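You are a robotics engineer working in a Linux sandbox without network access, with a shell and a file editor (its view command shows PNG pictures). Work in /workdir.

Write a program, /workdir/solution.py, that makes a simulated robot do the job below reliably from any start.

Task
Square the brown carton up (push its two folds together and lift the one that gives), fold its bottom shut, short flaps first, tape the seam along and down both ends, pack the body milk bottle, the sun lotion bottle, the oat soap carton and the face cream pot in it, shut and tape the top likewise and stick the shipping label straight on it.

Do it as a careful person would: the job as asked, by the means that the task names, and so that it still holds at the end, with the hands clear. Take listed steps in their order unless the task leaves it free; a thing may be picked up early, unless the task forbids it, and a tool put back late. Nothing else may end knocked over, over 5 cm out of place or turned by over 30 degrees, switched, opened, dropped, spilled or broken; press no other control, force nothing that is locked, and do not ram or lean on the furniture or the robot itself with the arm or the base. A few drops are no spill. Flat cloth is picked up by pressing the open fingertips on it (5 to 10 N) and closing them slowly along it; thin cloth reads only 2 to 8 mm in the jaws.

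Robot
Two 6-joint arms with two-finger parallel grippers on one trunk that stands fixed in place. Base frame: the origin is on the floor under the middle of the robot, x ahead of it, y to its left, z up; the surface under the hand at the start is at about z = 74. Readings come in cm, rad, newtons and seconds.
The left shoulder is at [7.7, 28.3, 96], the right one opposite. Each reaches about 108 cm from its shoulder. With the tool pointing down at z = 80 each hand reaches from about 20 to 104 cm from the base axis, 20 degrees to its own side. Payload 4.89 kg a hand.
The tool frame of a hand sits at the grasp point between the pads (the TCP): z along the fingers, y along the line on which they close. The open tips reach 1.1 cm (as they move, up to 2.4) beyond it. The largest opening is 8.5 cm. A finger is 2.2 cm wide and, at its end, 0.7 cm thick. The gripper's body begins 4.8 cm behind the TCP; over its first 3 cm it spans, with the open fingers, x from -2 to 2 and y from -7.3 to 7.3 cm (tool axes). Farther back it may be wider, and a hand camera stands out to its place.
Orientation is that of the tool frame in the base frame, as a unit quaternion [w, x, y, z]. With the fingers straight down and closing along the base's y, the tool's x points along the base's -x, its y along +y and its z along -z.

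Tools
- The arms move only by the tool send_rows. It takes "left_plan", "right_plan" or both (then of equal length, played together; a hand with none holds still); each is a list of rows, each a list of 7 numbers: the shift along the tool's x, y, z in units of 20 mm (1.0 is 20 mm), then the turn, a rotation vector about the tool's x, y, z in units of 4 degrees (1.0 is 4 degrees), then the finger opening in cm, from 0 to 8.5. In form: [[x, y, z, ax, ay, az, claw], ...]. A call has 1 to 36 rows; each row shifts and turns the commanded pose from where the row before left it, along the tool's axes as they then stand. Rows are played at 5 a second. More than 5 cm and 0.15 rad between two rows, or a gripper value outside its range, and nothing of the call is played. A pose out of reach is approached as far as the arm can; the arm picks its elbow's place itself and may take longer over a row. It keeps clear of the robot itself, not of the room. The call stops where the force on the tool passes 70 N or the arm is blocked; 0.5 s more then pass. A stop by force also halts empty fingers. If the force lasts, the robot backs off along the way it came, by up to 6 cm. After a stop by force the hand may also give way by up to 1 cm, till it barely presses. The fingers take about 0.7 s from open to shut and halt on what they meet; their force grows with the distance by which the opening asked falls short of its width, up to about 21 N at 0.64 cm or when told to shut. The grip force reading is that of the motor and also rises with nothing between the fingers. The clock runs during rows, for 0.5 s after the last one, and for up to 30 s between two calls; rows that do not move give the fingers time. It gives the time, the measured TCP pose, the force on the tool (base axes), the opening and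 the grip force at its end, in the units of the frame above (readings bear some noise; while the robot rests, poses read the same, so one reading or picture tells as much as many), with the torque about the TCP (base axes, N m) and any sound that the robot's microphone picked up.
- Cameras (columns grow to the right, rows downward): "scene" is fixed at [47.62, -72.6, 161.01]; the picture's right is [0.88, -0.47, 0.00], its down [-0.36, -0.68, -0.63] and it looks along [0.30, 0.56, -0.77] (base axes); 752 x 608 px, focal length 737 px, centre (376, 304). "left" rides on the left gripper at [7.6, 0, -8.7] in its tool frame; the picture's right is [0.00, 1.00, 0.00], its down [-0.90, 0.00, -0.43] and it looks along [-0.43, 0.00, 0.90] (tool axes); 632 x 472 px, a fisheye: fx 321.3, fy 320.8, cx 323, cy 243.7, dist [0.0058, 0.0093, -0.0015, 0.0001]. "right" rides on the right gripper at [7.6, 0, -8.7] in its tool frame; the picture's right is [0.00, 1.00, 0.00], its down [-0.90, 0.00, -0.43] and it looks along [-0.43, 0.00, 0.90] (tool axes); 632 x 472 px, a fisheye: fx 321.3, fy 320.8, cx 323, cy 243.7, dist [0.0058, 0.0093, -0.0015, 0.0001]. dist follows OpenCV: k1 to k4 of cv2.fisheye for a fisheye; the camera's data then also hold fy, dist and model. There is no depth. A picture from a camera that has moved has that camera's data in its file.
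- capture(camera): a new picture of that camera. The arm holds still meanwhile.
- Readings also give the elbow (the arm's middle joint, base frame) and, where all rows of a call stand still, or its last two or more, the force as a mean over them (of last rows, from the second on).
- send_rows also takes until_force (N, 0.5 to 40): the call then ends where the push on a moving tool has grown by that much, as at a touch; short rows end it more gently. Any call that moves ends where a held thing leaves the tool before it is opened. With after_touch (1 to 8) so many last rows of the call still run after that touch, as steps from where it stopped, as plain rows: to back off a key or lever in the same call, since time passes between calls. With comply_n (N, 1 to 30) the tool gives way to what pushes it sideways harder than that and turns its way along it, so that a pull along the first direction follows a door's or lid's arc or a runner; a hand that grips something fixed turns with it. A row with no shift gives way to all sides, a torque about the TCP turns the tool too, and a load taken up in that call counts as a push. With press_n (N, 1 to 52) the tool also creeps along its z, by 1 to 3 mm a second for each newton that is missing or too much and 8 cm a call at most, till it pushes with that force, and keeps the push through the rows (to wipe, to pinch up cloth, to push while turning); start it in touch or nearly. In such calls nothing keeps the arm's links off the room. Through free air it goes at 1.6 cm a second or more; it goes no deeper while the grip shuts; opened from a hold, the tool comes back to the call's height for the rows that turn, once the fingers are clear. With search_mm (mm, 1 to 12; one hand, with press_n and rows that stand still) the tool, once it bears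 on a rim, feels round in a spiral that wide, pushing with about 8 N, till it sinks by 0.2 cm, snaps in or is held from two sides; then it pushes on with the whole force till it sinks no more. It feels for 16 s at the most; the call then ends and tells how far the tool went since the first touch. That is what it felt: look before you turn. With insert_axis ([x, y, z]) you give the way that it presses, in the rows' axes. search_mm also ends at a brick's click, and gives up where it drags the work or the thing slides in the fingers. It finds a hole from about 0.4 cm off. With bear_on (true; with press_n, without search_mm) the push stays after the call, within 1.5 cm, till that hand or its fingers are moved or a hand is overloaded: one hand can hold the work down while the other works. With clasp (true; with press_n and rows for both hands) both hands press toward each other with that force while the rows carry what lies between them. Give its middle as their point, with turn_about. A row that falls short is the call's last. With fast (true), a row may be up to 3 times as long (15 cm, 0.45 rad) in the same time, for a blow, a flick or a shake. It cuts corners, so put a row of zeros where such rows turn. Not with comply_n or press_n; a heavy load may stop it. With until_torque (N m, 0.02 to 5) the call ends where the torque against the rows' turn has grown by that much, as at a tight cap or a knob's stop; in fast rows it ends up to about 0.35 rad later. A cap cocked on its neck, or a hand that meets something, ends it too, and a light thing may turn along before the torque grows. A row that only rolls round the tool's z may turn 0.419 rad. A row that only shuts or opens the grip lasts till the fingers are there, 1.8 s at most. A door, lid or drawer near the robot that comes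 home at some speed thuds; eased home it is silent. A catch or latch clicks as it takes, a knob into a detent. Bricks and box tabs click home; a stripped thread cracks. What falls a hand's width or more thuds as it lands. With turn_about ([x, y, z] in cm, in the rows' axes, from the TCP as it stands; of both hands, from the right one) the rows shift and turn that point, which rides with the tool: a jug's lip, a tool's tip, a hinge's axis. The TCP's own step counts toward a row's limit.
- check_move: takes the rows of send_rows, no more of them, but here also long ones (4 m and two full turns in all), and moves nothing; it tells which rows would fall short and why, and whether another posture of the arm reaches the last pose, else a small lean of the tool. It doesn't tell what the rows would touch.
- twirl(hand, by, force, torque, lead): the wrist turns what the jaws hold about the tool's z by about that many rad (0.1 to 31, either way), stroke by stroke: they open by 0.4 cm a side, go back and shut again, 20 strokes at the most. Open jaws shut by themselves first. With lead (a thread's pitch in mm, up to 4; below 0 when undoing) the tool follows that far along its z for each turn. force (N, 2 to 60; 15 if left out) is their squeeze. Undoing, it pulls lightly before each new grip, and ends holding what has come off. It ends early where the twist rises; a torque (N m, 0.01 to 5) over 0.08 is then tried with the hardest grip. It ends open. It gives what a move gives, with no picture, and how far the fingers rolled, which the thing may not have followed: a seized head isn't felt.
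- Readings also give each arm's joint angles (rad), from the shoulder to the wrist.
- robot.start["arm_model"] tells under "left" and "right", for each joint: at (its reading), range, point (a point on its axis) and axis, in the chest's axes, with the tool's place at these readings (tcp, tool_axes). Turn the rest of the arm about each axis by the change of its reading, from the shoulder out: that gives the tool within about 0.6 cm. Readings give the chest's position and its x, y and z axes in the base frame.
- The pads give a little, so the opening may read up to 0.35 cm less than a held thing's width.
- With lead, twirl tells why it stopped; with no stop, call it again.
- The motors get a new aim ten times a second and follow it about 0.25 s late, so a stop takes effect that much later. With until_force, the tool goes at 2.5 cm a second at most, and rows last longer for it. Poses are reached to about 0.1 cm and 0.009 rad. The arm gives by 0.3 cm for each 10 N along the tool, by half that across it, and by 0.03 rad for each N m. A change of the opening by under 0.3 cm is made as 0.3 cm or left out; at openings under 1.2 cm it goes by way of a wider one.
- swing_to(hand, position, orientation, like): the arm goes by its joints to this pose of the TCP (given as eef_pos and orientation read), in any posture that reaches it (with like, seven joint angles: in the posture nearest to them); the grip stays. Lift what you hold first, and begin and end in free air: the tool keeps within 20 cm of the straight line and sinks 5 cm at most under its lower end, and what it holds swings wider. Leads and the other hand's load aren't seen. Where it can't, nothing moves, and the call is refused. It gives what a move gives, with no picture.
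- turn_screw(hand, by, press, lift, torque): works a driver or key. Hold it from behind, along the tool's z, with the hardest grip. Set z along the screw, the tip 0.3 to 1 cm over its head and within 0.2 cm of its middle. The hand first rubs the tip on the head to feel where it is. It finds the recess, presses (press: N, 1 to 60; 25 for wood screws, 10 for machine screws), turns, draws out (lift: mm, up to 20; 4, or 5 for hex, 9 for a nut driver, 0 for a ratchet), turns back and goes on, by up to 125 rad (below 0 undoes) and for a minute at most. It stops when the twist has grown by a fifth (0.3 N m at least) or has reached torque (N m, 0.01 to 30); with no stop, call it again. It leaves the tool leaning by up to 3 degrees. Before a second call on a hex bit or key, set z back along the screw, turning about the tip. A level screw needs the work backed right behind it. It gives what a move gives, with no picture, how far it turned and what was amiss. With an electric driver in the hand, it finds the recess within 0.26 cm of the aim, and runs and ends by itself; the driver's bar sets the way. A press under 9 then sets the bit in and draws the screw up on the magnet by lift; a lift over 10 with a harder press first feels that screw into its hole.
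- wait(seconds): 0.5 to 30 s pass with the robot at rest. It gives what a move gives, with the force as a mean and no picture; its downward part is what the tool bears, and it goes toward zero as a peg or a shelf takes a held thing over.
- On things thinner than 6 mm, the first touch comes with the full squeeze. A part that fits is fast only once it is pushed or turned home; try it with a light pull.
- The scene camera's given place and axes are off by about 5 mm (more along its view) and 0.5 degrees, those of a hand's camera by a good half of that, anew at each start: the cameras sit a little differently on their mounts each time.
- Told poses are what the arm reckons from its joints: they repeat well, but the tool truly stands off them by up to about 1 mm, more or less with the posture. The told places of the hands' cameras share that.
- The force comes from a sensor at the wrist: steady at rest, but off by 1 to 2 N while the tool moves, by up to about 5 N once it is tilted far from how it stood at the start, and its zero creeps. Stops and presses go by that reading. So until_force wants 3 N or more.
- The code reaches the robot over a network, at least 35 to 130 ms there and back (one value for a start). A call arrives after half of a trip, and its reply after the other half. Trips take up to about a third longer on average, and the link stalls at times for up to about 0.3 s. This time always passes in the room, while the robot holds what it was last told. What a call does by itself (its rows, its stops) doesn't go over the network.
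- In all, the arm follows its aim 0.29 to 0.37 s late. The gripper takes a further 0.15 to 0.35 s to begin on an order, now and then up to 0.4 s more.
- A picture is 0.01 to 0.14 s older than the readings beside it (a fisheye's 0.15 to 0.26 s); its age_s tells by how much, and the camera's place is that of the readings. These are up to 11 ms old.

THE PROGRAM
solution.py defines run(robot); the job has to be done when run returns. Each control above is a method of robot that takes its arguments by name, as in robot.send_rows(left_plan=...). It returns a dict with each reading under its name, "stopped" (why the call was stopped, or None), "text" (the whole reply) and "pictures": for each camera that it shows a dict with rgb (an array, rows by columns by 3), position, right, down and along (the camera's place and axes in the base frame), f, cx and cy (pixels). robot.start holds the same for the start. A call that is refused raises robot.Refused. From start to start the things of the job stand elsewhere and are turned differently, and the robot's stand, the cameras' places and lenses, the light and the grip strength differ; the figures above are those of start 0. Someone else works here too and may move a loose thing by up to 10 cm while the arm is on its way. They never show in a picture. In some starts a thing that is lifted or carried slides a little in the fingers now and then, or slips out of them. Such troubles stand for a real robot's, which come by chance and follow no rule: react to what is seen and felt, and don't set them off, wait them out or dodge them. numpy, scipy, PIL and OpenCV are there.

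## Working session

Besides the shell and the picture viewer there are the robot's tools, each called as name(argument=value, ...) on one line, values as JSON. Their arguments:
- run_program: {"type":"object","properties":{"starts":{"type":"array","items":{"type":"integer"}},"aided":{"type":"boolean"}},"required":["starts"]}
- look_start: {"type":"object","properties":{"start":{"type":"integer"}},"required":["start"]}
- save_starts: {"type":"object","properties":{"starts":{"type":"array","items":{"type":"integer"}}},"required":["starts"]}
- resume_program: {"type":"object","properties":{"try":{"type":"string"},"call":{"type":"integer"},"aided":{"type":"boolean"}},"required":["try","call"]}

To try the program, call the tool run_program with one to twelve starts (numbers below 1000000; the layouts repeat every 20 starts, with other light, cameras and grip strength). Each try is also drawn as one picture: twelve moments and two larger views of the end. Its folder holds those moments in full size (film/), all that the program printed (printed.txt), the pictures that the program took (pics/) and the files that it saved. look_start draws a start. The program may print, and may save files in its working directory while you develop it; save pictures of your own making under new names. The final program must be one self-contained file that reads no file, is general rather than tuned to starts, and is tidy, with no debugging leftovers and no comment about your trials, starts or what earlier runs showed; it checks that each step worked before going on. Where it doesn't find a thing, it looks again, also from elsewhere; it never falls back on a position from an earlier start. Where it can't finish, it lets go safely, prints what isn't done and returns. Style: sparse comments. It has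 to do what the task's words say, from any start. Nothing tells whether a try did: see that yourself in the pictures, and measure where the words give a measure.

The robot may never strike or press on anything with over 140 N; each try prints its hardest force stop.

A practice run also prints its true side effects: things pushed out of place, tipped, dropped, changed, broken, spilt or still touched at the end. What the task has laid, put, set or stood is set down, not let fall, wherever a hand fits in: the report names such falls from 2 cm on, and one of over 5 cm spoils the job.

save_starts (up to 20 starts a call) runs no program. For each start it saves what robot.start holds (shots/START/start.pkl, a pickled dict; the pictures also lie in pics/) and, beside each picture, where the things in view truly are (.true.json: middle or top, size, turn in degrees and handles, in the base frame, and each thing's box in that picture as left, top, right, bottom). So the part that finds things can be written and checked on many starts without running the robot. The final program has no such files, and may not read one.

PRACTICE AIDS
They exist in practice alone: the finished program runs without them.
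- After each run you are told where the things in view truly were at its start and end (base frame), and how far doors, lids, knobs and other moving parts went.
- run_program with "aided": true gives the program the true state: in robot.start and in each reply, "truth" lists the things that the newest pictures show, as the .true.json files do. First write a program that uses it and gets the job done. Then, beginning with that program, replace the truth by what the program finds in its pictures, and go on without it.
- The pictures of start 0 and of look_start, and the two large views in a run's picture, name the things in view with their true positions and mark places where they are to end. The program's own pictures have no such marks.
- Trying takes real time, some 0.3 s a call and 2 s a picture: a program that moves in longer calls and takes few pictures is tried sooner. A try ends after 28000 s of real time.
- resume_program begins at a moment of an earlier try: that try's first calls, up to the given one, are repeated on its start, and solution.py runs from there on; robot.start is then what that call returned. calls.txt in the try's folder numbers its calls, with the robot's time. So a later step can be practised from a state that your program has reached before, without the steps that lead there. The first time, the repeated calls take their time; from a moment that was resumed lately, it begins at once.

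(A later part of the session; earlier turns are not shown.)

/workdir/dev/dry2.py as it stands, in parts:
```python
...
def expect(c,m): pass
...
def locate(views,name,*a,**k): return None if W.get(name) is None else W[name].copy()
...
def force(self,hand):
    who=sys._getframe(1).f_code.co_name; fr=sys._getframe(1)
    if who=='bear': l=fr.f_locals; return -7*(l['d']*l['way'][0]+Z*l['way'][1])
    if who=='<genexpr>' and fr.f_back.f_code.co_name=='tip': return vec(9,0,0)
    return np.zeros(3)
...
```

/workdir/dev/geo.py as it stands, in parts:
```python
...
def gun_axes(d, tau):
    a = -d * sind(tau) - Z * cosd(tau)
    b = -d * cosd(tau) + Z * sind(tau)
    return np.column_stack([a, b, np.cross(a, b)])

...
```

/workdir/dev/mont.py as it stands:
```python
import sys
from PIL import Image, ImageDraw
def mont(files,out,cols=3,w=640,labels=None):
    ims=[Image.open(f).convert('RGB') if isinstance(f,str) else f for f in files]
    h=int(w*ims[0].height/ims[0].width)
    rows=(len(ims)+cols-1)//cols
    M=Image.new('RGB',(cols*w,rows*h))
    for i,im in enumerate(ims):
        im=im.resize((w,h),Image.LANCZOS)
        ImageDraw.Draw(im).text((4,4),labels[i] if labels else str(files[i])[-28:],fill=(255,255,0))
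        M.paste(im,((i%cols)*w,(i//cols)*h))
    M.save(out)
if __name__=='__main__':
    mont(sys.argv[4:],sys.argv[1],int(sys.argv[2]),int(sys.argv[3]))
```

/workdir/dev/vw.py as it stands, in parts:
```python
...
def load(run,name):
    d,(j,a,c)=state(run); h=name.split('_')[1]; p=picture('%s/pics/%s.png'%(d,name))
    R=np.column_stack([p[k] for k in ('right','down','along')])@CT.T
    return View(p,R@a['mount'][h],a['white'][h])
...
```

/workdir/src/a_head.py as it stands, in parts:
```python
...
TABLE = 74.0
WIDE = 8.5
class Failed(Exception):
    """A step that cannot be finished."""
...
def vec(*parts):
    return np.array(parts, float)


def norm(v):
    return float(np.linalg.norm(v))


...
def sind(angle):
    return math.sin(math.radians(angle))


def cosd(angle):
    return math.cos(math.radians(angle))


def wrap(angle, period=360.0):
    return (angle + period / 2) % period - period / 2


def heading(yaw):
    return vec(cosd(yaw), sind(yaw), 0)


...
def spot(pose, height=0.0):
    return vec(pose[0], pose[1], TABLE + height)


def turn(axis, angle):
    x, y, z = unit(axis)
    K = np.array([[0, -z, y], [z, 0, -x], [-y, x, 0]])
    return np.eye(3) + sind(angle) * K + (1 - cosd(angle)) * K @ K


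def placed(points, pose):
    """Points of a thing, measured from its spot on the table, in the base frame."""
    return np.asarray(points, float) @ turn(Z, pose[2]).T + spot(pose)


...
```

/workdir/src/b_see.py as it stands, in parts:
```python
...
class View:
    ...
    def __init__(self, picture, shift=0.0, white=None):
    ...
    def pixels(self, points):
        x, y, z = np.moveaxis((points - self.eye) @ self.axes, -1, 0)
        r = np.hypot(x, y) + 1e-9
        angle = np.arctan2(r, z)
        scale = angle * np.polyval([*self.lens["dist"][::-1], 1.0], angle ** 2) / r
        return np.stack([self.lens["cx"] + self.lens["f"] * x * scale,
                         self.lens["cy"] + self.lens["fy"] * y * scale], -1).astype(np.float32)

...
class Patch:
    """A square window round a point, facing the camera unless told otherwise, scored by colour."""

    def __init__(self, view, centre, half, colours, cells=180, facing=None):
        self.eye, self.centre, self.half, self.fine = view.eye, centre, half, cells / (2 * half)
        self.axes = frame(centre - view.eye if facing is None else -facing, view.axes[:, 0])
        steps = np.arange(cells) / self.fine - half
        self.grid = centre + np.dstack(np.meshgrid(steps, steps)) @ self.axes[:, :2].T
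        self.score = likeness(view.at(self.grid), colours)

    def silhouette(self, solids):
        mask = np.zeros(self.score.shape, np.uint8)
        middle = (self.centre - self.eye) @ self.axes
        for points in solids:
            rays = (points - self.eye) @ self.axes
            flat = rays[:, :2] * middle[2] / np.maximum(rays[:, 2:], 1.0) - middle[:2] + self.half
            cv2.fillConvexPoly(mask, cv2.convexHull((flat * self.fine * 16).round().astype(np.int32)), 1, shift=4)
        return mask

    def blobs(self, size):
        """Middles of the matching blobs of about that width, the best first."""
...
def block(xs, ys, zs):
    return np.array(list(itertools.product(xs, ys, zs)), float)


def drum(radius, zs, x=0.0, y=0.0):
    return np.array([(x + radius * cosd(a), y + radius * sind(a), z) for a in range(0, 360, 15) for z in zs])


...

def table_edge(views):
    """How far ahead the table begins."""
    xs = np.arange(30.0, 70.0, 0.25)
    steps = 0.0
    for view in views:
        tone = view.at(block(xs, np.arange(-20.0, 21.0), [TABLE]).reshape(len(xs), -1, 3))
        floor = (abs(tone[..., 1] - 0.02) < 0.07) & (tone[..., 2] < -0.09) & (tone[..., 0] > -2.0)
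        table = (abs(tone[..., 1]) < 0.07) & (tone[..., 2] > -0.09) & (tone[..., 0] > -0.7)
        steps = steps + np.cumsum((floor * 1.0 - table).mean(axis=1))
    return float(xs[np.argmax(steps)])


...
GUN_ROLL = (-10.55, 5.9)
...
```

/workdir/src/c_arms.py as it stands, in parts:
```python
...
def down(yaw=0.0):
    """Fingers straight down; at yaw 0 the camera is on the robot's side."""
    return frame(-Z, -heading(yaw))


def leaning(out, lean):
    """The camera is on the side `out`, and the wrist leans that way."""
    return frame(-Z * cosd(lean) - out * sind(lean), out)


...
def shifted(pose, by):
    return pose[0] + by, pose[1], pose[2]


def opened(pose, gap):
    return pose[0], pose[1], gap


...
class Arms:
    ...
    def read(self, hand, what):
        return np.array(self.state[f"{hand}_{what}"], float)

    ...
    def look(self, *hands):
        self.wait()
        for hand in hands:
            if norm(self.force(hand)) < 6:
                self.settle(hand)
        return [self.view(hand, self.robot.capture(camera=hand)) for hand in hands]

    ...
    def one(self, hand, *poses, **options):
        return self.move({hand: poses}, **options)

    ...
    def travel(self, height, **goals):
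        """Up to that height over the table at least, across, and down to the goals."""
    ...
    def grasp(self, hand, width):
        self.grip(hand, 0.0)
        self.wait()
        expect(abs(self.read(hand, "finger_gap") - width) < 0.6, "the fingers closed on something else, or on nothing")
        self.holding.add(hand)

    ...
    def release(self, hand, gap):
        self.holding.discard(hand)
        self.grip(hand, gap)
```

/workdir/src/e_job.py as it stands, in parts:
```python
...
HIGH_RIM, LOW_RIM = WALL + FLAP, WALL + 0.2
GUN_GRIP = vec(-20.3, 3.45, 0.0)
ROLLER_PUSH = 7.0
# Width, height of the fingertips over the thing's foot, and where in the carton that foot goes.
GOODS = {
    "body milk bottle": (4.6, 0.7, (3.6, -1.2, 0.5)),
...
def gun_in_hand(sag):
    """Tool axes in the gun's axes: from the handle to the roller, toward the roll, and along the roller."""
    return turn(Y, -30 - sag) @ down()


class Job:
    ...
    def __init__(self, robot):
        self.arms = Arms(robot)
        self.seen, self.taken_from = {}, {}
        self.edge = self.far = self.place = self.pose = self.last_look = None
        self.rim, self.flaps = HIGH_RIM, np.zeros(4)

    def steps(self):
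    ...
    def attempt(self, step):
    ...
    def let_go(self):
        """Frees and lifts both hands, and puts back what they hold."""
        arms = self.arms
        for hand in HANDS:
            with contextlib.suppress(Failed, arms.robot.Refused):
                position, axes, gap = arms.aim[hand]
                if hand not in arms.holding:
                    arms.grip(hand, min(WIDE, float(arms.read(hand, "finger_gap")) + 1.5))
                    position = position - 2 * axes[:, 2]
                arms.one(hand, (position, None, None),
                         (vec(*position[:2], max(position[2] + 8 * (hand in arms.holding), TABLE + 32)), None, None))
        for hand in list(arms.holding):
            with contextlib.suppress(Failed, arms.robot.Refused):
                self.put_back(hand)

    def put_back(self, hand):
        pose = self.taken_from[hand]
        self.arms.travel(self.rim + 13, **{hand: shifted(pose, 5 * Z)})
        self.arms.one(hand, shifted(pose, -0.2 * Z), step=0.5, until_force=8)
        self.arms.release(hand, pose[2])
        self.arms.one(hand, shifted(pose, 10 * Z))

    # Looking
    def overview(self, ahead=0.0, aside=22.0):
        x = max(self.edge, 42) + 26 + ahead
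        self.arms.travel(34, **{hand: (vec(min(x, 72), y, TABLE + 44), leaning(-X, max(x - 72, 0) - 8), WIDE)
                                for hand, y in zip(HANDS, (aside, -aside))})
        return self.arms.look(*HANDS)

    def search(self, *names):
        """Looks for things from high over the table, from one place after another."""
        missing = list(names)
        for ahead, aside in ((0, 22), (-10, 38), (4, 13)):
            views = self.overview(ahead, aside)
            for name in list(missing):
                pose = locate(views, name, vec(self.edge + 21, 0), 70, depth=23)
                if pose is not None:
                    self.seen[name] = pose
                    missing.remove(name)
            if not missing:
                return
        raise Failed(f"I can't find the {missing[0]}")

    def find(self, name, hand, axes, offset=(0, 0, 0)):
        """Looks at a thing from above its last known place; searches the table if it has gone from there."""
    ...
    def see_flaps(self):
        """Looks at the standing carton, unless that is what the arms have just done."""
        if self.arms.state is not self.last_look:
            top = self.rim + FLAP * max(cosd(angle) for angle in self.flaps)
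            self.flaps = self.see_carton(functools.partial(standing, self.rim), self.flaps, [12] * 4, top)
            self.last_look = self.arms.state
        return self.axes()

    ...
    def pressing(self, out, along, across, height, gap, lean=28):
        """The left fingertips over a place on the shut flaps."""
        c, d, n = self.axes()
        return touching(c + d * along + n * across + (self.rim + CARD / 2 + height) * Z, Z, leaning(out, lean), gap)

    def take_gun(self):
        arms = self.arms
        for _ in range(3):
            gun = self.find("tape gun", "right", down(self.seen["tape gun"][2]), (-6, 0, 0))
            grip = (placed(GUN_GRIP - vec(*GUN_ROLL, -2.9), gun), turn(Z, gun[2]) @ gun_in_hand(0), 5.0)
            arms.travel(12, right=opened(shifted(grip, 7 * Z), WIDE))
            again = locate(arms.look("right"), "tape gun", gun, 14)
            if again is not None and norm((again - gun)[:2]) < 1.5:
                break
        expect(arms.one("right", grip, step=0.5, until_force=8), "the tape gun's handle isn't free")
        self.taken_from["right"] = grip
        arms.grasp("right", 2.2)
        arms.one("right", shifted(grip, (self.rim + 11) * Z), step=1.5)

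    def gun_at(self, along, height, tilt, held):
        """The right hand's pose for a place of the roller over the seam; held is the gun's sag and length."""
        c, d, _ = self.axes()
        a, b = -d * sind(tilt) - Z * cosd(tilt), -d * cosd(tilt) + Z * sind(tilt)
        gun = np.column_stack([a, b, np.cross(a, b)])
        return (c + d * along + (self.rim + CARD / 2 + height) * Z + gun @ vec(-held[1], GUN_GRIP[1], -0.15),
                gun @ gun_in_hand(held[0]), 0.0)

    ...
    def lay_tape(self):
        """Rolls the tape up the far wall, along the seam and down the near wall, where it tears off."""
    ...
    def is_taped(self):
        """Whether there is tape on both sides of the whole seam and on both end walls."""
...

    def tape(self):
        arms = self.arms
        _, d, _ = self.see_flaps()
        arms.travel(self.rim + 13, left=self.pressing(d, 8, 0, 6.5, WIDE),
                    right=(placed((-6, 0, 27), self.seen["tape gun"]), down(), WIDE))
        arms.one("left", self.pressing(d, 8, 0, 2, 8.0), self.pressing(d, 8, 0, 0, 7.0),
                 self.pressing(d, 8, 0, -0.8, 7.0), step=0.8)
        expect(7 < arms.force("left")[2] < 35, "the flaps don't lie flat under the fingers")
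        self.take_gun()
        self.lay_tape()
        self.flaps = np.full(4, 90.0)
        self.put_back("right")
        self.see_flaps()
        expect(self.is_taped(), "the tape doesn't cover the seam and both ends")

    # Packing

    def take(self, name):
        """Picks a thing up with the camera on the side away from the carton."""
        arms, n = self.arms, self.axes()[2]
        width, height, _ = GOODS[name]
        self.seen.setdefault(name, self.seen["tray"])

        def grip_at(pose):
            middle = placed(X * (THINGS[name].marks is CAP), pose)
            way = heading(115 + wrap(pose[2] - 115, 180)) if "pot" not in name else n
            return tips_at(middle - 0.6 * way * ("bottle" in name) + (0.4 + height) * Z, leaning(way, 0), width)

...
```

```bash
cd /workdir && sed -n '/^  #365 /,/^  #400 /p' runs/042_start5/log.txt | sed 's/ C(.*mid/ mid/; s/ [FBLR][bt][0-9-]*//g' | cut -c1-250; sed -n '/^STEP 11/,/^STEP 12/p' runs/042_start112/log.txt | grep "SEE\|take:" | sed 's/ C(.*//' | cut -c1-200; P=runs/042_start112/pics; ls $P | grep png | tail -22 | tr '\n' ' '
```

```text
  #365 782s roll:437 r(32.9 9.8 96.1) F(-8.3 3.0 -1.8) g2.3 mid(59.30 0.55 79.20) W88 ['heard:rip']
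  #366 783s bear:444 wait l(62.7 6.7 86.8) F(-1.6 -2.4 20.8) g5.2 r(32.9 9.8 96.1) F(-8.2 3.0 -1.8) g2.3 mid(59.30 0.50 79.20) W88 
STOP #367 785s roll:437 of 5 rows: None heard rip, snap, rip
  #367 785s roll:437 r(32.8 9.8 93.1) F(-7.2 2.6 -1.7) g2.3 mid(59.35 0.50 79.20) W87 ['heard:rip, snap, rip']
STOP #368 789s roll:437 of 17 rows: None heard snap
  #368 789s roll:437 r(37.4 8.2 111.8) F(-0.1 0.2 -3.7) g2.2 mid(59.35 0.50 79.20) W87 ['heard:snap']
STOP #369 790s lay_tape:473 of 8 rows: stopped in row 4 (left hand): the held thing left the tool; the commanded pose is now the measured one heard None
  #370 792s lay_tape:473 wait r(37.4 -0.8 111.9) F(-0.1 0.9 -3.6) g2.2 mid(59.35 0.55 79.20) W87 
  #371 793s lay_tape:473 l(64.5 12.4 93.9) F(-0.5 -1.7 1.0) g5.0 r(37.5 -13.8 111.9) F(0.1 0.5 -3.3) g2.2 mid(59.35 0.55 79.20) W87 
STOP #372 798s put_back:80 of 23 rows: stopped in row 22 (right hand): the held thing left the tool; the commanded pose is now the measured one heard thud
  #373 799s put_back:80 wait  mid(59.35 0.55 79.20) W87 
  #373 799s put_back:80 r(62.9 -23.2 87.6) F(-0.1 -0.1 0.7) g0.0 mid(59.35 0.55 79.20) W87 
  #374 801s let_go:70 l(64.5 12.4 93.9) F(-0.3 -1.9 1.0) g6.7 mid(59.35 0.55 79.20) W87 
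  #375 803s let_go:72 l(64.8 13.3 106.0) F(-0.7 -1.3 0.4) g6.7 mid(59.35 0.55 79.20) W87 
  #376 804s let_go:70 r(62.9 -23.2 87.6) F(-0.1 -0.1 0.7) g1.5 mid(59.35 0.55 79.20) W87 
  #377 806s let_go:72 r(62.0 -23.2 106.0) F(0.0 0.1 0.2) g1.5 mid(59.35 0.55 79.20) W87 
  #378 810s see_carton:128 l(62.9 10.9 103.3) F(-0.2 -1.5 1.1) g8.5 r(55.7 -9.9 103.4) F(-0.2 -0.2 0.1) g8.5 mid(59.35 0.55 79.20) W87 
  #379 811s see_carton:130 wait  mid(59.35 0.55 79.20) W87 
FIT #381 see_carton:137 (59.39 0.60 160.74 90.03 89.97 89.98 90.10) share 0.93 | mid(59.35 0.55 79.20) W87 (0.6s)
FIT #381 see_carton:137 (59.39 0.60 160.74 89.99 90.01 90.00 90.00) share 0.93 | mid(59.35 0.55 79.20) W87 (0.2s)
  #382 816s tape:489 l(51.3 3.4 92.5) F(-1.9 -0.9 1.6) g8.5 r(66.5 -20.5 100.9) F(-0.5 -0.4 -0.6) g8.5 mid(59.35 0.55 79.20) W87 
  #383 819s tape:491 l(51.1 3.5 86.3) F(-1.2 -1.1 16.2) g7.2 mid(59.35 0.55 79.20) W87 
  #384 820s find:110 r(66.5 -20.5 101.0) F(0.0 0.0 -0.1) g8.5 mid(59.35 0.55 79.20) W87 
  #385 821s find:111 wait l(51.1 3.5 86.3) F(-0.8 -1.3 16.0) g7.2 mid(59.35 0.55 79.20) W87 
SEE #386 find:111 tape gun: None share 0.55 true None  (0.1s)
STOP #387 823s overview:89 of 15 rows: stopped in row 3 (left hand): the held thing left the tool; the commanded pose is now the measured one heard None
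  #388 826s overview:89 l(68.0 22.0 118.0) F(-0.8 -0.5 1.0) g8.5 r(68.0 -22.0 117.9) F(-0.5 0.1 -1.1) g8.5 mid(59.35 0.55 79.20) W87 
  #389 827s overview:91 wait  mid(59.35 0.55 79.20) W87 
SEE #391 search:99 tape gun: None share 0.55 true (66.6 -25.2 60.0)  (0.3s)
  #392 830s overview:89 l(58.0 38.0 118.0) F(-0.7 -0.9 0.4) g8.5 r(58.0 -38.0 118.0) F(0.2 -0.2 -0.5) g8.5 C(57.1 -6.8 79.2)160/90  
  #393 831s overview:91 wait  C(57.1 -6.8 79.2)160/90  
SEE #395 search:99 tape gun: None share 0.55 true (66.6 -25.2 60.0)  (0.2s)
  #396 834s overview:89 l(72.0 13.0 118.0) F(-0.5 -0.8 0.7) g8.5 r(72.0 -13.0 118.0) F(-0.4 -0.3 -0.5) g8.5 mid(59.35 0.55 79.20) W87 
  #397 835s overview:91 wait  mid(59.35 0.55 79.20) W87 
SEE #399 search:99 tape gun: None share 0.55 true (66.6 -25.2 60.0)  (0.3s)
  #400 837s let_go:70 l(72.0 13.1 118.0) F(-0.2 -0.8 0.7) g8.5 mid(59.35 0.55 79.20) W87 
SEE #213 find:111 sun lotion bottle: (82.5 45.9 116.5) share 0.97 true (82.5 45.9 117.0) err(-0.01 -0.01 -0.50) (0.0s)
  #214 446s take:516 l(82.3 46.2 81.7) F(0.1 -0.3 0.9) g8.5
  #215 448s take:518 wait 
SEE #216 take:518 sun lotion bottle: (82.6 45.6 117.1) share 0.94 true (82.5 45.9 117.0) err(-0.33 0.02 0.11) (0.0s)
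  #217 449s take:525 l(82.4 45.9 81.7) F(0.1 0.1 0.1) g6.4  
  #218 451s take:526 l(82.4 45.9 77.2) F(-0.1 0.2 0.6) g6.4  
  #219 454s take:528 l(82.4 45.9 77.2) F(-0.1 -0.0 0.3) g4.6  
  #220 455s take:528 wait   
  #221 456s take:529 l(82.4 45.9 80.2) F(-0.4 -0.2 -1.6) g4.6  
SEE #229 pack:560 sun lotion bottle: (67.9 -2.3 -108.2) share 0.95 true (68.0 -2.3 73.0) err(-0.11 0.06 178.77) (0.0s)
247_left.png 248_right.png 251_left.png 254_left.png 268_left.png 271_left.png 272_right.png 281_left.png 284_left.png 287_left.png 297_left.png 298_right.png 306_left.png 309_left.png 319_left.png 320_right.png 328_left.png 331_left.png 341_left.png 342_right.png 350_left.png 353_left.png 
```

```bash
cd /workdir && P=runs/042_start112/pics; Q=runs/042_start5/pics; ls $Q | grep png | tail -26 | tr '\n' ' '; python3 dev/mont.py /tmp/m.png 2 632 $P/281_left.png $P/287_left.png $(ls $Q/*_right.png | tail -12 | head -1) $(ls $Q/*_right.png | tail -1)
```

```text
431_right.png 436_right.png 441_left.png 442_right.png 445_left.png 446_right.png 449_left.png 450_right.png 457_left.png 458_right.png 463_right.png 467_left.png 468_right.png 471_left.png 472_right.png 476_left.png 477_right.png 484_left.png 485_right.png 490_right.png 494_left.png 495_right.png 498_left.png 499_right.png 502_left.png 503_right.png 
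```

View /tmp/m.png

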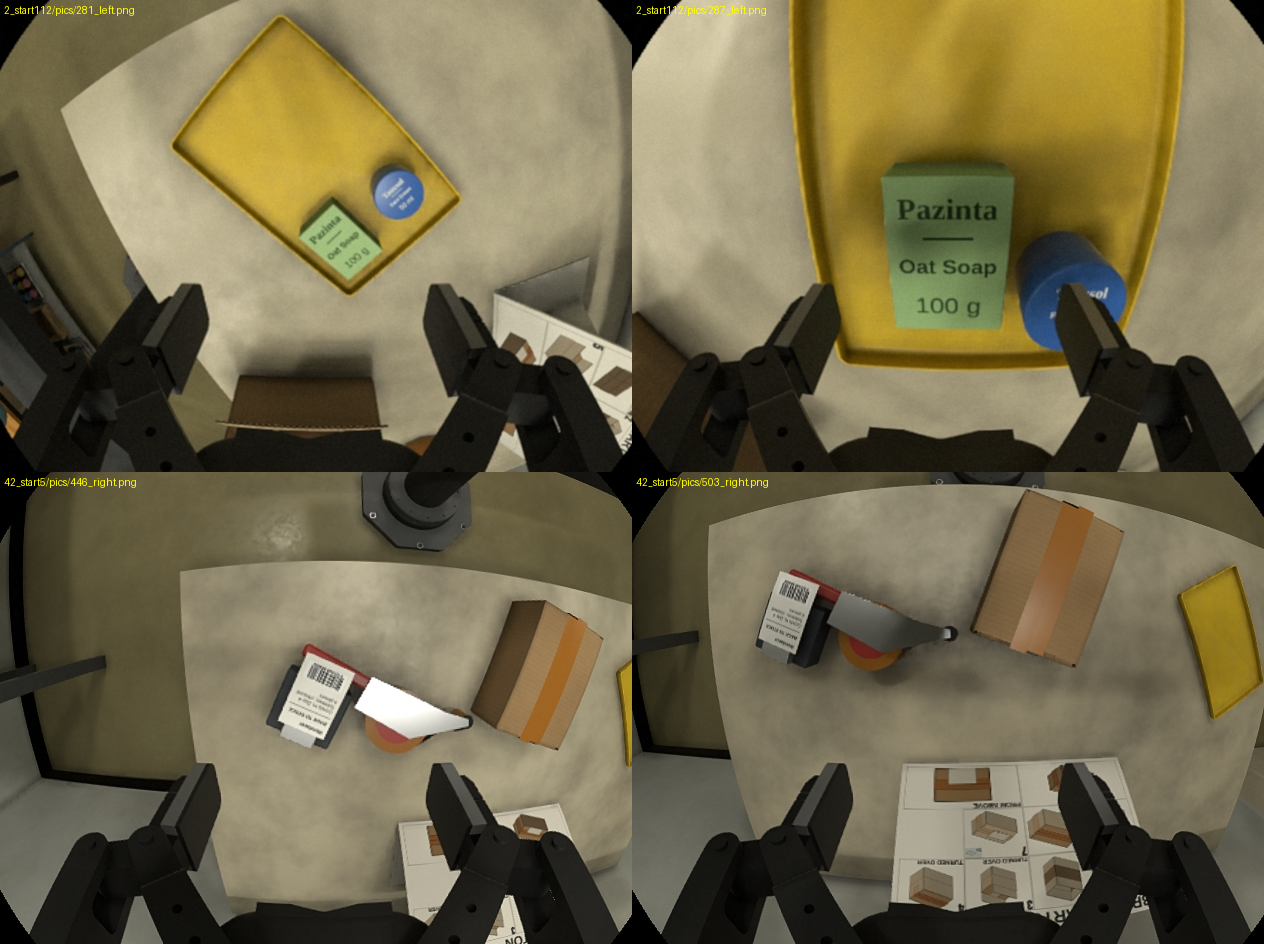

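```bash
cd /workdir && grep -n "^STEP\|^STOP.*left the tool" runs/042_start5/log.txt | cut -c1-150 | sed -n '8,30p'; sed -n '/^STEP 12/,/^STEP 14/p' runs/042_start5/log.txt | sed 's/ C(.*//' | cut -c1-170 | grep -v "see_carton" | sed -n '12,50p'
```

```text
134:STOP #119 284s lay_tape:463 of 23 rows: stopped in row 3 (left hand): the held thing left the tool; the commanded pose is now the measured one hea
149:STOP #130 314s lay_tape:473 of 8 rows: stopped in row 4 (left hand): the held thing left the tool; the commanded pose is now the measured one hear
170:STEP 7 tip the carton on its end: call 144, 340 s
182:STEP 8 set it upright: call 155, 363 s
194:STEP 9 spread the top flaps: call 166, 386 s
208:STEP 10 pack the body milk bottle: call 179, 409 s
228:STEP 11 pack the sun lotion bottle: call 198, 446 s
252:STEP 12 pack the oat soap carton: call 221, 487 s
281:STEP 13 pack the face cream pot: call 249, 539 s
297:STOP #265 562s pack:554 of 22 rows: stopped in row 5 (left hand): the held thing left the tool; the commanded pose is now the measured one heard N
327:STEP 14 fold the top's short flaps: call 293, 608 s
351:STEP 15 fold the top's long flaps: call 316, 676 s
363:STEP 16 tape the top: call 327, 706 s
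400:STOP #358 761s lay_tape:463 of 23 rows: stopped in row 3 (left hand): the held thing left the tool; the commanded pose is now the measured one hea
415:STOP #369 790s lay_tape:473 of 8 rows: stopped in row 4 (left hand): the held thing left the tool; the commanded pose is now the measured one hear
418:STOP #372 798s put_back:80 of 23 rows: stopped in row 22 (right hand): the held thing left the tool; the commanded pose is now the measured one he
434:STOP #387 823s overview:89 of 15 rows: stopped in row 3 (left hand): the held thing left the tool; the commanded pose is now the measured one hear
457:STOP #413 858s overview:89 of 15 rows: stopped in row 3 (left hand): the held thing left the tool; the commanded pose is now the measured one hear
480:STOP #439 894s overview:89 of 15 rows: stopped in row 3 (left hand): the held thing left the tool; the commanded pose is now the measured one hear
SEE #236 take:518 oat soap carton: (74.6 45.0 -150.7) share 0.91 true (74.6 44.9 -150.0) err(-0.04 -0.06 -0.72) (0.0s)
  #237 513s take:525 l(74.6 45.0 81.5) F(-0.8 -0.2 0.9) g7.3
  #238 516s take:526 l(74.6 45.0 77.0) F(-0.8 -0.1 1.2) g7.3
  #239 518s take:528 l(74.6 45.0 77.0) F(-0.9 -0.2 1.3) g5.5
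  #240 519s take:528 wait 
  #241 520s take:529 l(74.6 45.0 80.0) F(-0.5 -0.1 -0.5) g5.5
  #242 526s pack:554 l(60.2 -2.1 88.3) F(-0.7 -0.4 -0.7) g5.5
  #243 527s pack:555 wait 
  #244 532s pack:556 l(60.3 -2.1 78.1) F(-0.7 0.1 -0.4) g5.5
  #245 533s pack:557 l(60.2 -2.1 77.7) F(-0.9 -0.4 1.3) g5.5
  #246 535s pack:558 l(60.2 -2.1 77.7) F(-1.4 -0.4 0.8) g6.7
  #247 538s pack:559 l(60.3 -2.1 95.9) F(-0.2 0.2 0.6) g8.5
  #248 539s pack:560 wait 
SEE #249 pack:560 oat soap carton: (60.1 -2.1 -108.9) share 0.98 true (60.3 -2.2 -109.0) err(-0.05 -0.28 0.06) (0.1s)
STEP 13 pack the face cream pot: call 249, 539 s
  #254 546s find:110 l(66.0 44.8 101.0) F(-0.6 -0.1 0.7) g8.5
  #255 548s find:111 wait 
SEE #256 find:111 face cream pot: (70.3 52.4 -157.6) share 0.83 true (70.4 52.1 -150.0) err(-0.06 -0.30 -0.00) (0.0s)
  #257 550s take:516 l(70.3 52.3 81.6) F(-0.7 0.0 0.8) g8.5
  #258 551s take:518 wait 
SEE #259 take:518 face cream pot: (70.5 52.5 -171.9) share 0.79 true (70.4 52.1 -150.0) err(-0.29 -0.34 -0.00) (0.0s)
  #260 553s take:525 l(70.5 52.5 81.5) F(-0.7 -0.2 0.8) g7.2
  #261 555s take:526 l(70.5 52.5 77.8) F(-1.0 0.0 1.4) g7.2
  #262 558s take:528 l(70.5 52.5 77.9) F(-1.0 -0.1 2.5) g5.3
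  #263 559s take:528 wait l(70.5 52.5 77.9) F(-1.1 -0.0 3.7) g5.3
  #264 560s take:529 l(70.5 52.5 80.8) F(-0.3 -0.3 -0.1) g5.3
STOP #265 562s pack:554 of 22 rows: stopped in row 5 (left hand): the held thing left the tool; the commanded pose is now the measured one heard None
  #266 563s pack:554 wait 
  #266 563s pack:554 l(70.5 52.6 94.2) F(-0.8 -0.3 0.6) g0.0
  #267 564s let_go:70 l(70.5 52.6 94.2) F(-0.8 -0.3 0.6) g1.5
  #268 566s let_go:72 l(70.5 52.6 106.0) F(-0.7 -0.4 0.3) g1.5
  #269 567s let_go:70 r(57.5 -10.5 110.9) F(-0.5 0.1 -0.1) g8.5
  #270 568s let_go:72 r(57.2 -11.2 112.7) F(-0.4 0.3 -0.5) g8.5
  #275 578s find:110 l(70.6 52.5 100.8) F(-0.9 -0.5 0.9) g8.5
  #276 579s find:111 wait 
SEE #277 find:111 face cream pot: (72.8 52.5 -161.7) share 0.65 true (72.8 52.0 -130.0) err(-0.32 -0.33 -0.00) (0.0s)
  #278 581s take:516 l(72.7 52.4 81.6) F(-0.7 -0.5 0.7) g8.5
  #279 582s take:518 wait 
SEE #280 take:518 face cream pot: (72.8 52.4 -166.6) share 0.79 true (72.8 52.0 -130.0) err(-0.28 -0.23 -0.00) (0.1s)
```

```bash
cd /workdir && cat dev/vw.py; python3 - <<'E'
import pickle
for r in ('042_start5','034_start8'):
    try:
        S=pickle.load(open(f'runs/{r}/sees.pkl','rb'))
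        print([s[5].get('red tape gun') for s in S if s[0]=='tape gun' and s[5].get('red tape gun')][-1])
    except Exception as e: print(e)
E
```

```text
import sys, pickle, time, json, base64, glob; sys.path.insert(0,'/workdir/dev')
for f in ('a_head','b_see','c_arms'): exec(open('/workdir/src/%s.py'%f).read())
np.set_printoptions(precision=2, suppress=True, linewidth=200)
CT=np.column_stack([[0,1,0],[-0.903,0,-0.43],[-0.43,0,0.903]])
def state(run,step=None):
    d=glob.glob('/workdir/runs/%s*'%run)[0]; fs=sorted(glob.glob(d+'/state_*.txt'))
    return d,pickle.loads(base64.b64decode(open(fs[-1] if step is None else d+'/state_%02d.txt'%step).read()))
def picture(f):
    j=json.load(open(f[:-3]+'json')); j['rgb']=cv2.imread(f)[...,::-1].copy(); return j
def load(run,name):
    d,(j,a,c)=state(run); h=name.split('_')[1]; p=picture('%s/pics/%s.png'%(d,name))
    R=np.column_stack([p[k] for k in ('right','down','along')])@CT.T
    return View(p,R@a['mount'][h],a['white'][h])
def score_img(v,c): return np.clip(128+120*likeness(v.tone,c),0,255).astype(np.uint8)
{'name': 'red tape gun', 'centre': [65.5, -28.5, 76.7], 'size': [30.7, 12.5, 5.8], 'yaw': 60.0, 'tilt': 176, 'foot_top_z': [72.7, 80.8], 'handles': [[59.4, -35.8, 76.1]]}
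[Errno 2] No such file or directory: 'runs/034_start8/sees.pkl'
```

```bash
cd /workdir && cat > /tmp/r.py <<'E'
exec(open('/workdir/dev/vw.py').read())
def rect(v,origin,A,z):
    g=block(np.linspace(-22,14,540),np.linspace(-10,10,300),[z]).reshape(540,300,3)
    px=v.pixels(g@A.T+origin)
    im=cv2.remap(v.lens['rgb'],px,None,cv2.INTER_CUBIC).transpose(1,0,2)[::-1].copy()
    for x in range(-20,15,5):
        for y in range(-10,11,5): cv2.circle(im,(int((x+22)*15),int(299-(y+10)*15)),2,(0,255,255) if (x,y)==(0,0) else (0,0,255),-1)
    return im[...,::-1]
A=turn(Z,60)@turn(Y,-3.7)@turn(X,180); o=vec(65.5,-28.5,76.7)+A@vec(3.4,.7,0)
ims=[rect(load('042_start5','503_right'),o,A,-2.7),rect(load('042_start5','446_right'),o,A,-2.7)]
A=turn(Z,4); o=vec(69.1,-21.4,76.9)+A@vec(3.4,.7,0)
ims.append(rect(load('041_start5','357_right'),o,A,-2.7))
ims.append(cv2.resize(cv2.imread('/workdir/runs/041_start5/pics/392_right.png')[60:360,:540],(540,300)))
cv2.imwrite('/tmp/m.png',np.vstack([np.hstack(ims[:2]),np.hstack(ims[2:])]))
E
python3 /tmp/r.py
```

```text
(no output)
```

View /tmp/m.png

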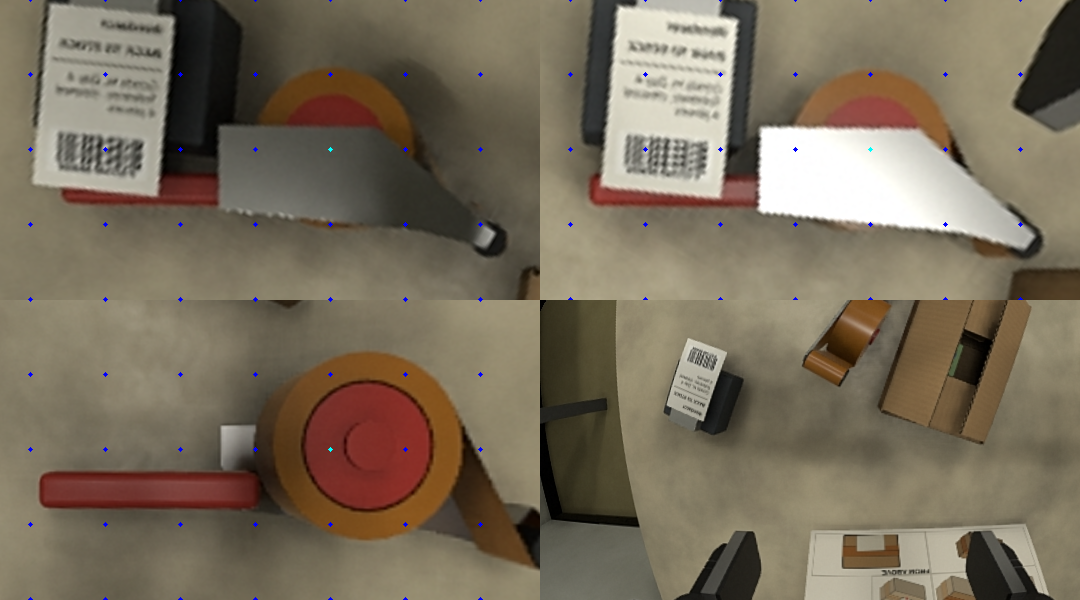

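```bash
cd /workdir && cp -r src src_041 && python3 - <<'E'
p='src/b_see.py'; s=open(p).read()
s=s.replace('''    def __init__(self, view, centre, half, colours, cells=180, facing=None):
        self.eye, self.centre, self.half, self.fine = view.eye, centre, half, cells / (2 * half)
''','''    def __init__(self, view, centre, half, colours, cells=180, facing=None, parts=slice(None)):
        self.eye, self.centre, self.half, self.fine, self.parts = view.eye, centre, half, cells / (2 * half), parts
''')
s=s.replace('''        for points in solids:
            rays''','''        for points in solids[self.parts]:
            rays''')
s=s.replace('''def table_edge(views):''','''def gun_axes(yaw, pitch, roll):
    return turn(Z, yaw) @ turn(Y, -pitch) @ turn(X, roll)


def locate_fallen_gun(views, centre, half, floors):
    """Place of the grip, yaw, pitch and roll of a tape gun that lies on any side, or None."""
    handle, tape = block((-9, 3.45), (-1.1, 1.1), (-1.6, 1.6)), drum(5.25, (-2.5, 2.5), 9.75, 2.45)

    def solids(values):
        axes = gun_axes(*values[3:])
        uncovered = tape if axes[2, 2] > -0.5 else tape[tape[:, 1] > 3.7]
        return [points @ axes.T + values[:3] for points in (handle, uncovered)]

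    found = [(None, 0.5)]
    for view, floor in itertools.product(views, floors):
        for seed in Patch(view, spot(centre, floor + 3), half, "red", facing=Z).blobs(4)[:2]:
            patches = [Patch(v, seed, 22, colours, 120, parts=slice(i, i + 1))
                       for v in views for i, colours in enumerate(("red", "red tape orange"))]
            for rise, pitch, roll in ((0, 0, 0), (0, 0, 180), (1.3, 20, -90), (-0.8, 7, 90)):
                starts = [(*(seed + along * heading(yaw) + rise * Z), yaw, pitch, roll)
                          for along in (0, 3, 6) for yaw in range(-180, 180, 15)]
                found.append(fit(patches, solids, starts, (0.6, 0.6, 0.6, 5, 4, 6),
                                 lambda v: ((v[4] - pitch) / 8) ** 2 + ((v[5] - roll) / 6) ** 2))
    return max(found, key=lambda pair: pair[1])[0]


def table_edge(views):''')
open(p,'w').write(s)
E
cat > dev/vg.py <<'E'
exec(open('/workdir/dev/vw.py').read())
_fit=fit
def fit(*a,**k):
    r=_fit(*a,**k); R.append(r); return r
def test(run,names,centre=(65,-10),half=45,floors=(0,)):
    global R; R=[]; t=time.time()
    v=locate_fallen_gun([load(run,n) for n in names],vec(*centre),half,floors)
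    print(run,names,v,'%.1fs'%(time.time()-t))
    seen=[]
    for x,s in sorted(R,key=lambda p:-p[1]):
        k=(round(x[5]/90),round(x[3]/40))
        if k not in seen and len(seen)<3: seen.append(k); print('    ',x,'%.2f'%s)
if __name__=='__main__':
    print('true (61.0 -33.1 76.3) 60 3.7 180')
    for n in (['441_left','442_right'],['445_left','446_right'],['449_left','450_right'],['446_right','450_right']): test('042_start5',n)
    print('true (48.4 -8.5 78.3) -31 20 -90')
    for n in (['383_left','384_right'],['387_left','388_right'],['391_left','392_right']): test('041_start5',n)
    print('true (62.9 -23.5 76.9) 4 0 0')
    test('041_start5',['357_right'])
E
OMP_NUM_THREADS=1 python3 dev/vg.py
```

```text
true (61.0 -33.1 76.3) 60 3.7 180
042_start5 ['441_left', '442_right'] [ 61.08 -33.02  76.65  61.98   3.14 173.67] 2.0s
     [ 61.08 -33.02  76.65  61.98   3.14 173.67] 0.53
     [ 71.77 -35.22  71.16 102.31  39.21 -86.07] 0.36
     [  68.27  -31.69   75.61 -120.06   -0.17  189.21] 0.34
042_start5 ['445_left', '446_right'] None 1.9s
     [ 60.07 -33.67  77.46  58.92  -3.31 174.92] 0.37
     [ 60.28 -33.91  77.13  61.27  -0.1  174.28] 0.36
     [  68.12  -32.25   73.74 -118.8     6.03  187.88] 0.27
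042_start5 ['449_left', '450_right'] [ 61.   -33.75  76.49  62.9    9.41 169.06] 2.2s
     [ 61.   -33.75  76.49  62.9    9.41 169.06] 0.58
     [  61.92  -34.37   77.62   48.02   20.26 -100.16] 0.41
     [ 70.   -34.59  79.09  94.37  30.57 -91.97] 0.39
042_start5 ['446_right', '450_right'] None 2.4s
     [ 60.93 -33.55  76.83  58.51   0.37 172.38] 0.41
     [ 61.43 -32.93  75.81  60.1    1.92 172.45] 0.40
     [ 63.66 -33.75  72.19  46.45  24.59 -97.71] 0.29
true (48.4 -8.5 78.3) -31 20 -90
041_start5 ['383_left', '384_right'] [ 48.23  -8.88  78.6  -31.2   22.53 -87.43] 2.1s
     [ 48.23  -8.88  78.6  -31.2   22.53 -87.43] 0.67
     [ 48.78  -9.13  77.23 -30.83   6.76  92.22] 0.63
     [ 48.46  -7.54  78.05  -9.94  13.67 180.19] 0.55
041_start5 ['387_left', '388_right'] [ 48.33  -8.67  78.38 -31.06  21.95 -84.18] 2.0s
     [ 48.33  -8.67  78.38 -31.06  21.95 -84.18] 0.51
     [ 47.85  -6.59  77.88  -6.91  19.18 171.26] 0.50
     [ 48.99  -8.14  77.64 -21.52  10.4  195.81] 0.48
041_start5 ['391_left', '392_right'] [ 48.28  -8.82  77.78 -31.2   22.8  -96.39] 1.7s
     [ 48.28  -8.82  77.78 -31.2   22.8  -96.39] 0.71
     [ 48.69  -9.35  76.83 -32.5    4.75  81.6 ] 0.69
     [ 48.02  -9.68  77.31 -44.79   2.65  -7.59] 0.59
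true (62.9 -23.5 76.9) 4 0 0
041_start5 ['357_right'] [ 63.62 -23.5   76.81   3.88   0.38  -2.16] 0.6s
     [ 63.62 -23.5   76.81   3.88   0.38  -2.16] 0.77
     [  80.05  -18.01   70.8  -157.88   54.59  -93.82] 0.69
     [ 64.14 -23.06  74.8   14.11  24.12 -76.83] 0.64
```

```bash
cd /workdir && python3 - <<'E'
p='src/b_see.py'; s=open(p).read()
s=s.replace('''            patches = [Patch(v, seed, 22, colours, 120, parts=slice(i, i + 1))
                       for v in views for i, colours in enumerate(("red", "red tape orange"))]''','''            patches = [Patch(v, seed, 22, colours, 120, parts=slice(count))
                       for v in views for count, colours in ((1, "red"), (2, "red tape orange"))]''')
s=s.replace("found = [(None, 0.5)]","found = [(None, 0.45)]")
open(p,'w').write(s)

p='src/e_job.py'; s=open(p).read()
s=s.replace('''ROLLER_PUSH = 7.0
''','''ROLLER_PUSH = 7.0
LOOKOUTS = ((0, 22), (-10, 38), (4, 13))
''')
s=s.replace("for ahead, aside in ((0, 22), (-10, 38), (4, 13)):\n            views = self.overview(ahead, aside)","for lookout in LOOKOUTS:\n            views = self.overview(*lookout)")
s=s.replace('''        self.rim, self.flaps = HIGH_RIM, np.zeros(4)
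''','''        self.rim, self.flaps, self.gun_away = HIGH_RIM, np.zeros(4), False
''')
a=s.index("    def take_gun(self):"); b=s.index("    def gun_at(self")
s=s[:a]+'''    def grasp_gun(self, grip, width):
        self.arms.travel(self.rim + 13 if self.gun_away else 12, right=shifted(grip, 7 * Z))
        expect(self.arms.one("right", grip, step=0.5, until_force=8), "the tape gun's handle isn't free")
        self.arms.grasp("right", width)

    def take_gun(self):
        arms, gun = self.arms, self.seen["tape gun"]
        for _ in range(3):
            grip = (placed(GUN_GRIP - vec(*GUN_ROLL, -2.9), gun), turn(Z, gun[2]) @ gun_in_hand(0), 5.0)
            arms.travel(12, right=opened(shifted(grip, 7 * Z), WIDE))
            again = locate(arms.look("right"), "tape gun", gun, 14)
            if again is not None and norm((again - gun)[:2]) < 1.5:
                break
            gun = self.find("tape gun", "right", down(gun[2]), (-6, 0, 0))
        self.grasp_gun(grip, 2.2)
        self.taken_from["right"], self.gun_away = grip, True
        arms.one("right", shifted(grip, (self.rim + 11) * Z), step=1.5)

    def see_fallen_gun(self):
        for lookout in LOOKOUTS:
            gun = locate_fallen_gun(self.overview(*lookout), vec(self.edge + 18, -10), 45, (0, self.rim))
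            if gun is not None:
                floor, views = self.rim * (gun[2] > TABLE + self.rim), []
                for aside in (9, -9):
                    above = spot(gun, max(self.rim + 14, floor + 24)) + vec(3, aside, 0)
                    self.arms.travel(self.rim + 14, right=(above, down(), WIDE))
                    views += self.arms.look("right")
                gun = locate_fallen_gun(views, gun, 14, [floor])
                if gun is not None:
                    return gun
        raise Failed("I can't find the fallen tape gun")

    def turn_gun_over(self, end, way):
        """Held by the end of its handle, the gun pivots and hangs; it is laid down again on its other face."""
        def arc(angle):
            return end + 28 * (way * (1 - cosd(angle)) + Z * sind(angle))

        arms = self.arms
        self.grasp_gun((end, leaning(-way, 30), 5.0), 2.2)
        arms.one("right", *((arc(angle), None, None) for angle in (15, 30, 45, 60)), step=1.5)
        arms.travel(40, right=(arc(65) + 3 * Z, leaning(way, -38), 0.0))
        arms.one("right", *((arc(angle), leaning(way, -10 - 0.4 * angle), 0.0) for angle in range(60, -1, -15)),
                 step=1.0)
        arms.release("right", 5.0)
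        arms.one("right", (end + 12 * Z, None, None))

    def fetch_gun(self):
        """Brings a gun that has slipped from the fingers back to its place, right side up."""
        arms, home = self.arms, self.taken_from.get("right")
        for _ in range(6):
            if not self.gun_away:
                return
            gun, way = self.see_fallen_gun(), np.cross(home[1][:, 1], Z)
            side = round(wrap(gun[5]) / 90)
            at_home = norm(gun[:3] - home[0]) < 4 and heading(gun[3]) @ way > cosd(15)
            if at_home and side == 0:
                self.gun_away = False
            elif at_home and abs(side) == 2:
                self.turn_gun_over(gun[:3] - 7.3 * heading(gun[3]), heading(gun[3]))
            else:
                axes = gun_axes(gun[3], gun[4], gun[5] - 90 * side) @ gun_in_hand(0)
                self.grasp_gun((gun[:3], axes, 5.5), 2.2 + side % 2)
                arms.one("right", (gun[:3] + 6 * Z, None, None), step=1.0)
                # One that stood on edge is set down aslant, so that it sinks onto a face.
                self.set_down("right", (home[0] + 2.6 * (side % 2) * Z, turn(way, 50 * (side % 2)) @ home[1], 6.0))
        expect(not self.gun_away, "the tape gun won't lie as it should")

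'''+s[b:]
s=s.replace('''                self.put_back(hand)

    def put_back(self, hand):
        pose = self.taken_from[hand]
        self.arms.travel(self.rim + 13, **{hand: shifted(pose, 5 * Z)})
        self.arms.one(hand, shifted(pose, -0.2 * Z), step=0.5, until_force=8)
        self.arms.release(hand, pose[2])
        self.arms.one(hand, shifted(pose, 10 * Z))
''','''                self.set_down(hand, self.taken_from[hand])

    def set_down(self, hand, pose):
        self.arms.travel(self.rim + 14, **{hand: shifted(pose, 5 * Z)})
        self.arms.one(hand, shifted(pose, -0.2 * Z), step=0.5, until_force=8)
        self.arms.release(hand, pose[2])
        self.arms.one(hand, shifted(pose, -6 * pose[1][:, 2]), shifted(pose, 6 * (Z - pose[1][:, 2])))
''')
a=s.index("    def tape(self):"); b=s.index("    # Packing")
s=s[:a]+'''    def tape(self):
        arms = self.arms
        if self.flaps.min() > 85 and self.is_taped():
            return
        self.fetch_gun()
        _, d, _ = self.see_flaps()
        self.find("tape gun", "right", down(self.seen["tape gun"][2]), (-6, 0, 0))
        arms.travel(self.rim + 13, left=self.pressing(d, 8, 0, 6.5, WIDE))
        arms.one("left", self.pressing(d, 8, 0, 2, 8.0), self.pressing(d, 8, 0, 0, 7.0),
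                 self.pressing(d, 8, 0, -0.8, 7.0), step=0.8)
        expect(7 < arms.force("left")[2] < 35, "the flaps don't lie flat under the fingers")
        self.take_gun()
        self.lay_tape()
        self.flaps = np.full(4, 90.0)
        self.set_down("right", self.taken_from["right"])
        self.gun_away = False
        self.see_flaps()
        expect(self.is_taped(), "the tape doesn't cover the seam and both ends")

    def tape_and_tidy(self):
        self.attempt(self.tape)
        try:
            self.attempt(self.fetch_gun)
        except Failed as trouble:
            print(f"The tape gun isn't back in its place: {trouble}.")

'''+s[b:]
open(p,'w').write(s)
E
grep -n "Job.attempt\|_attempt" dev/probe.py; cat dev/dry2.py | head -60
```

```text
103:_attempt = Job.attempt
113:    _attempt(self, step)
114:Job.attempt = attempt
import sys, glob; sys.path.insert(0,'/workdir/dev')
from fake import Fake, ARM, IDX, box_dist, dist
import pickle
for f in sorted(glob.glob('/workdir/src/*.py')): exec(compile(open(f).read(),f,'exec'))
np.set_printoptions(precision=1, suppress=True, linewidth=200)
L=pickle.load(open('/workdir/dev/layouts.pkl','rb'))
LIM=dict(err=-0.2, lim=10, sing=12, self=2, stand=3, other=2, table=0.8, board=3, tray=0.0, gun=0.5, feeder=0.5, carton=0.3, flap=0.3)
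def expect(c,m): pass
def table_edge(v): return W['edge']
def locate(views,name,*a,**k): return None if W.get(name) is None else W[name].copy()
class Patch:
    def __init__(s,*a,**k): s.score=np.zeros((4,4))
def share_of(*a): return 1
def fit(patches,solids,starts,steps,doubt=None):
    who=sys._getframe(1)
    if who.f_code.co_name=='see_carton': return np.append(who.f_locals['self'].pose,who.f_locals['form']),1.0
    starts=[np.array(s,float) for s in starts]; v=np.mean(starts,0); return v,1.0
Arms.calibrate=lambda self:[None,None]; Arms.view=lambda self,h,r:None; Arms.check_hold=lambda self,h:None
def force(self,hand):
    who=sys._getframe(1).f_code.co_name; fr=sys._getframe(1)
    if who=='bear': l=fr.f_locals; return -7*(l['d']*l['way'][0]+Z*l['way'][1])
    if who=='<genexpr>' and fr.f_back.f_code.co_name=='tip': return vec(9,0,0)
    return np.zeros(3)
Arms.force=force
_slide=Job.slide
def slide(self,route): _slide(self,route); W['flat carton']=route[-1]
Job.slide=slide
GUN=np.array([(a,b,c,r,11) for a,b,c,r in [(0,0,-1.4,1.4),(0,0,1.4,1.4),(-3,0.5,0,2.4),(-28,3.45,0,1.6),(-25,3.45,0,1.6)]+[(-10.55+3*cosd(t),5.9+3*sind(t),0,2.7) for t in range(0,360,45)]])
class F(Fake):
    def check(s):
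        job=s.job; s.extra={}; s.boxes={}
        B=lambda pose,c,half:(placed(c,pose),turn(Z,pose[2]),vec(*half))
        Rb=turn(Y,25); s.boxes['board']=(vec(W['edge']+45,0,74)+Rb@vec(0,0,22),Rb,vec(.3,32,22))
        s.boxes['tray']=B(W['tray'],(0,0,.9),(14.5,9.5,.9)); s.boxes['tray.top']=B(W['tray'],(0,0,2),(12,7,2))
        s.boxes['feeder']=B(W['label'],(2.5,0,3.4),(5.5,5.5,3.4))
        if 'right' in job.arms.holding:
            E=GUN.copy(); E[:,:3]=(E[:,:3]-vec(-20.65,3.45,0))@gun_in_hand(5.5); s.extra['right']=E
        else:
            s.boxes['gun']=B(W['tape gun'],(0,0,2.9),(4.8,4.8,2.9)); s.boxes['gun.h']=B(W['tape gun'],(-12.5,-2.45,2.9),(6.3,1.1,1.6))
        st=s.stepname
        if any(k in st for k in ('fold the','tape the','spread','label','turn it')) : s.boxes['carton']=B(job.pose,(0,0,job.rim/2),(11.35,7.85,job.rim/2))
        if 'pack' in st:
            for sg in (1,-1):
                s.boxes['carton.l%d'%sg]=B(job.pose,(0,sg*7.68,5.15),(11.35,.18,5.15)); s.boxes['carton.s%d'%sg]=B(job.pose,(sg*11.18,0,8.6),(.18,7.5,8.6))
                Rf=turn(Z,job.pose[2])@turn(X,-sg*62); s.boxes['flap.%d'%sg]=(placed((0,sg*7.68,10.3),job.pose)+Rf@vec(0,0,3.8),Rf,vec(11,.18,3.8))
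        Fake.check(s)
    def note(s,k,v):
        if 'gun' in v[1:] and k.startswith(('table','carton')) and v[0]>-1.9: return
        fr=sys._getframe(2)
        while fr and not(fr.f_code.co_filename.endswith('e_job.py')): fr=fr.f_back
        Fake.note(s,k,(*v,'@%d'%fr.f_lineno) if fr else v)
def dry(s,rng=None):
    global W; W={k:(v.copy() if hasattr(v,'copy') else v) for k,v in L[s].items()}
    for n in GOODS:
        if W[n] is None: W[n]=W['tray'].copy()
    st=pickle.load(open('/workdir/shots/%d/start.pkl'%s,'rb'))
    f=F(W['edge'],{h:np.array(st[h+'_joint angles'])[IDX] for h in HANDS}); job=f.job=Job(f); out=[]
    for name,step in job.steps():
        f.stepname=name; step(); r=f.report(LIM)
        if r: out.append('  %s: %s'%(name,r))
```

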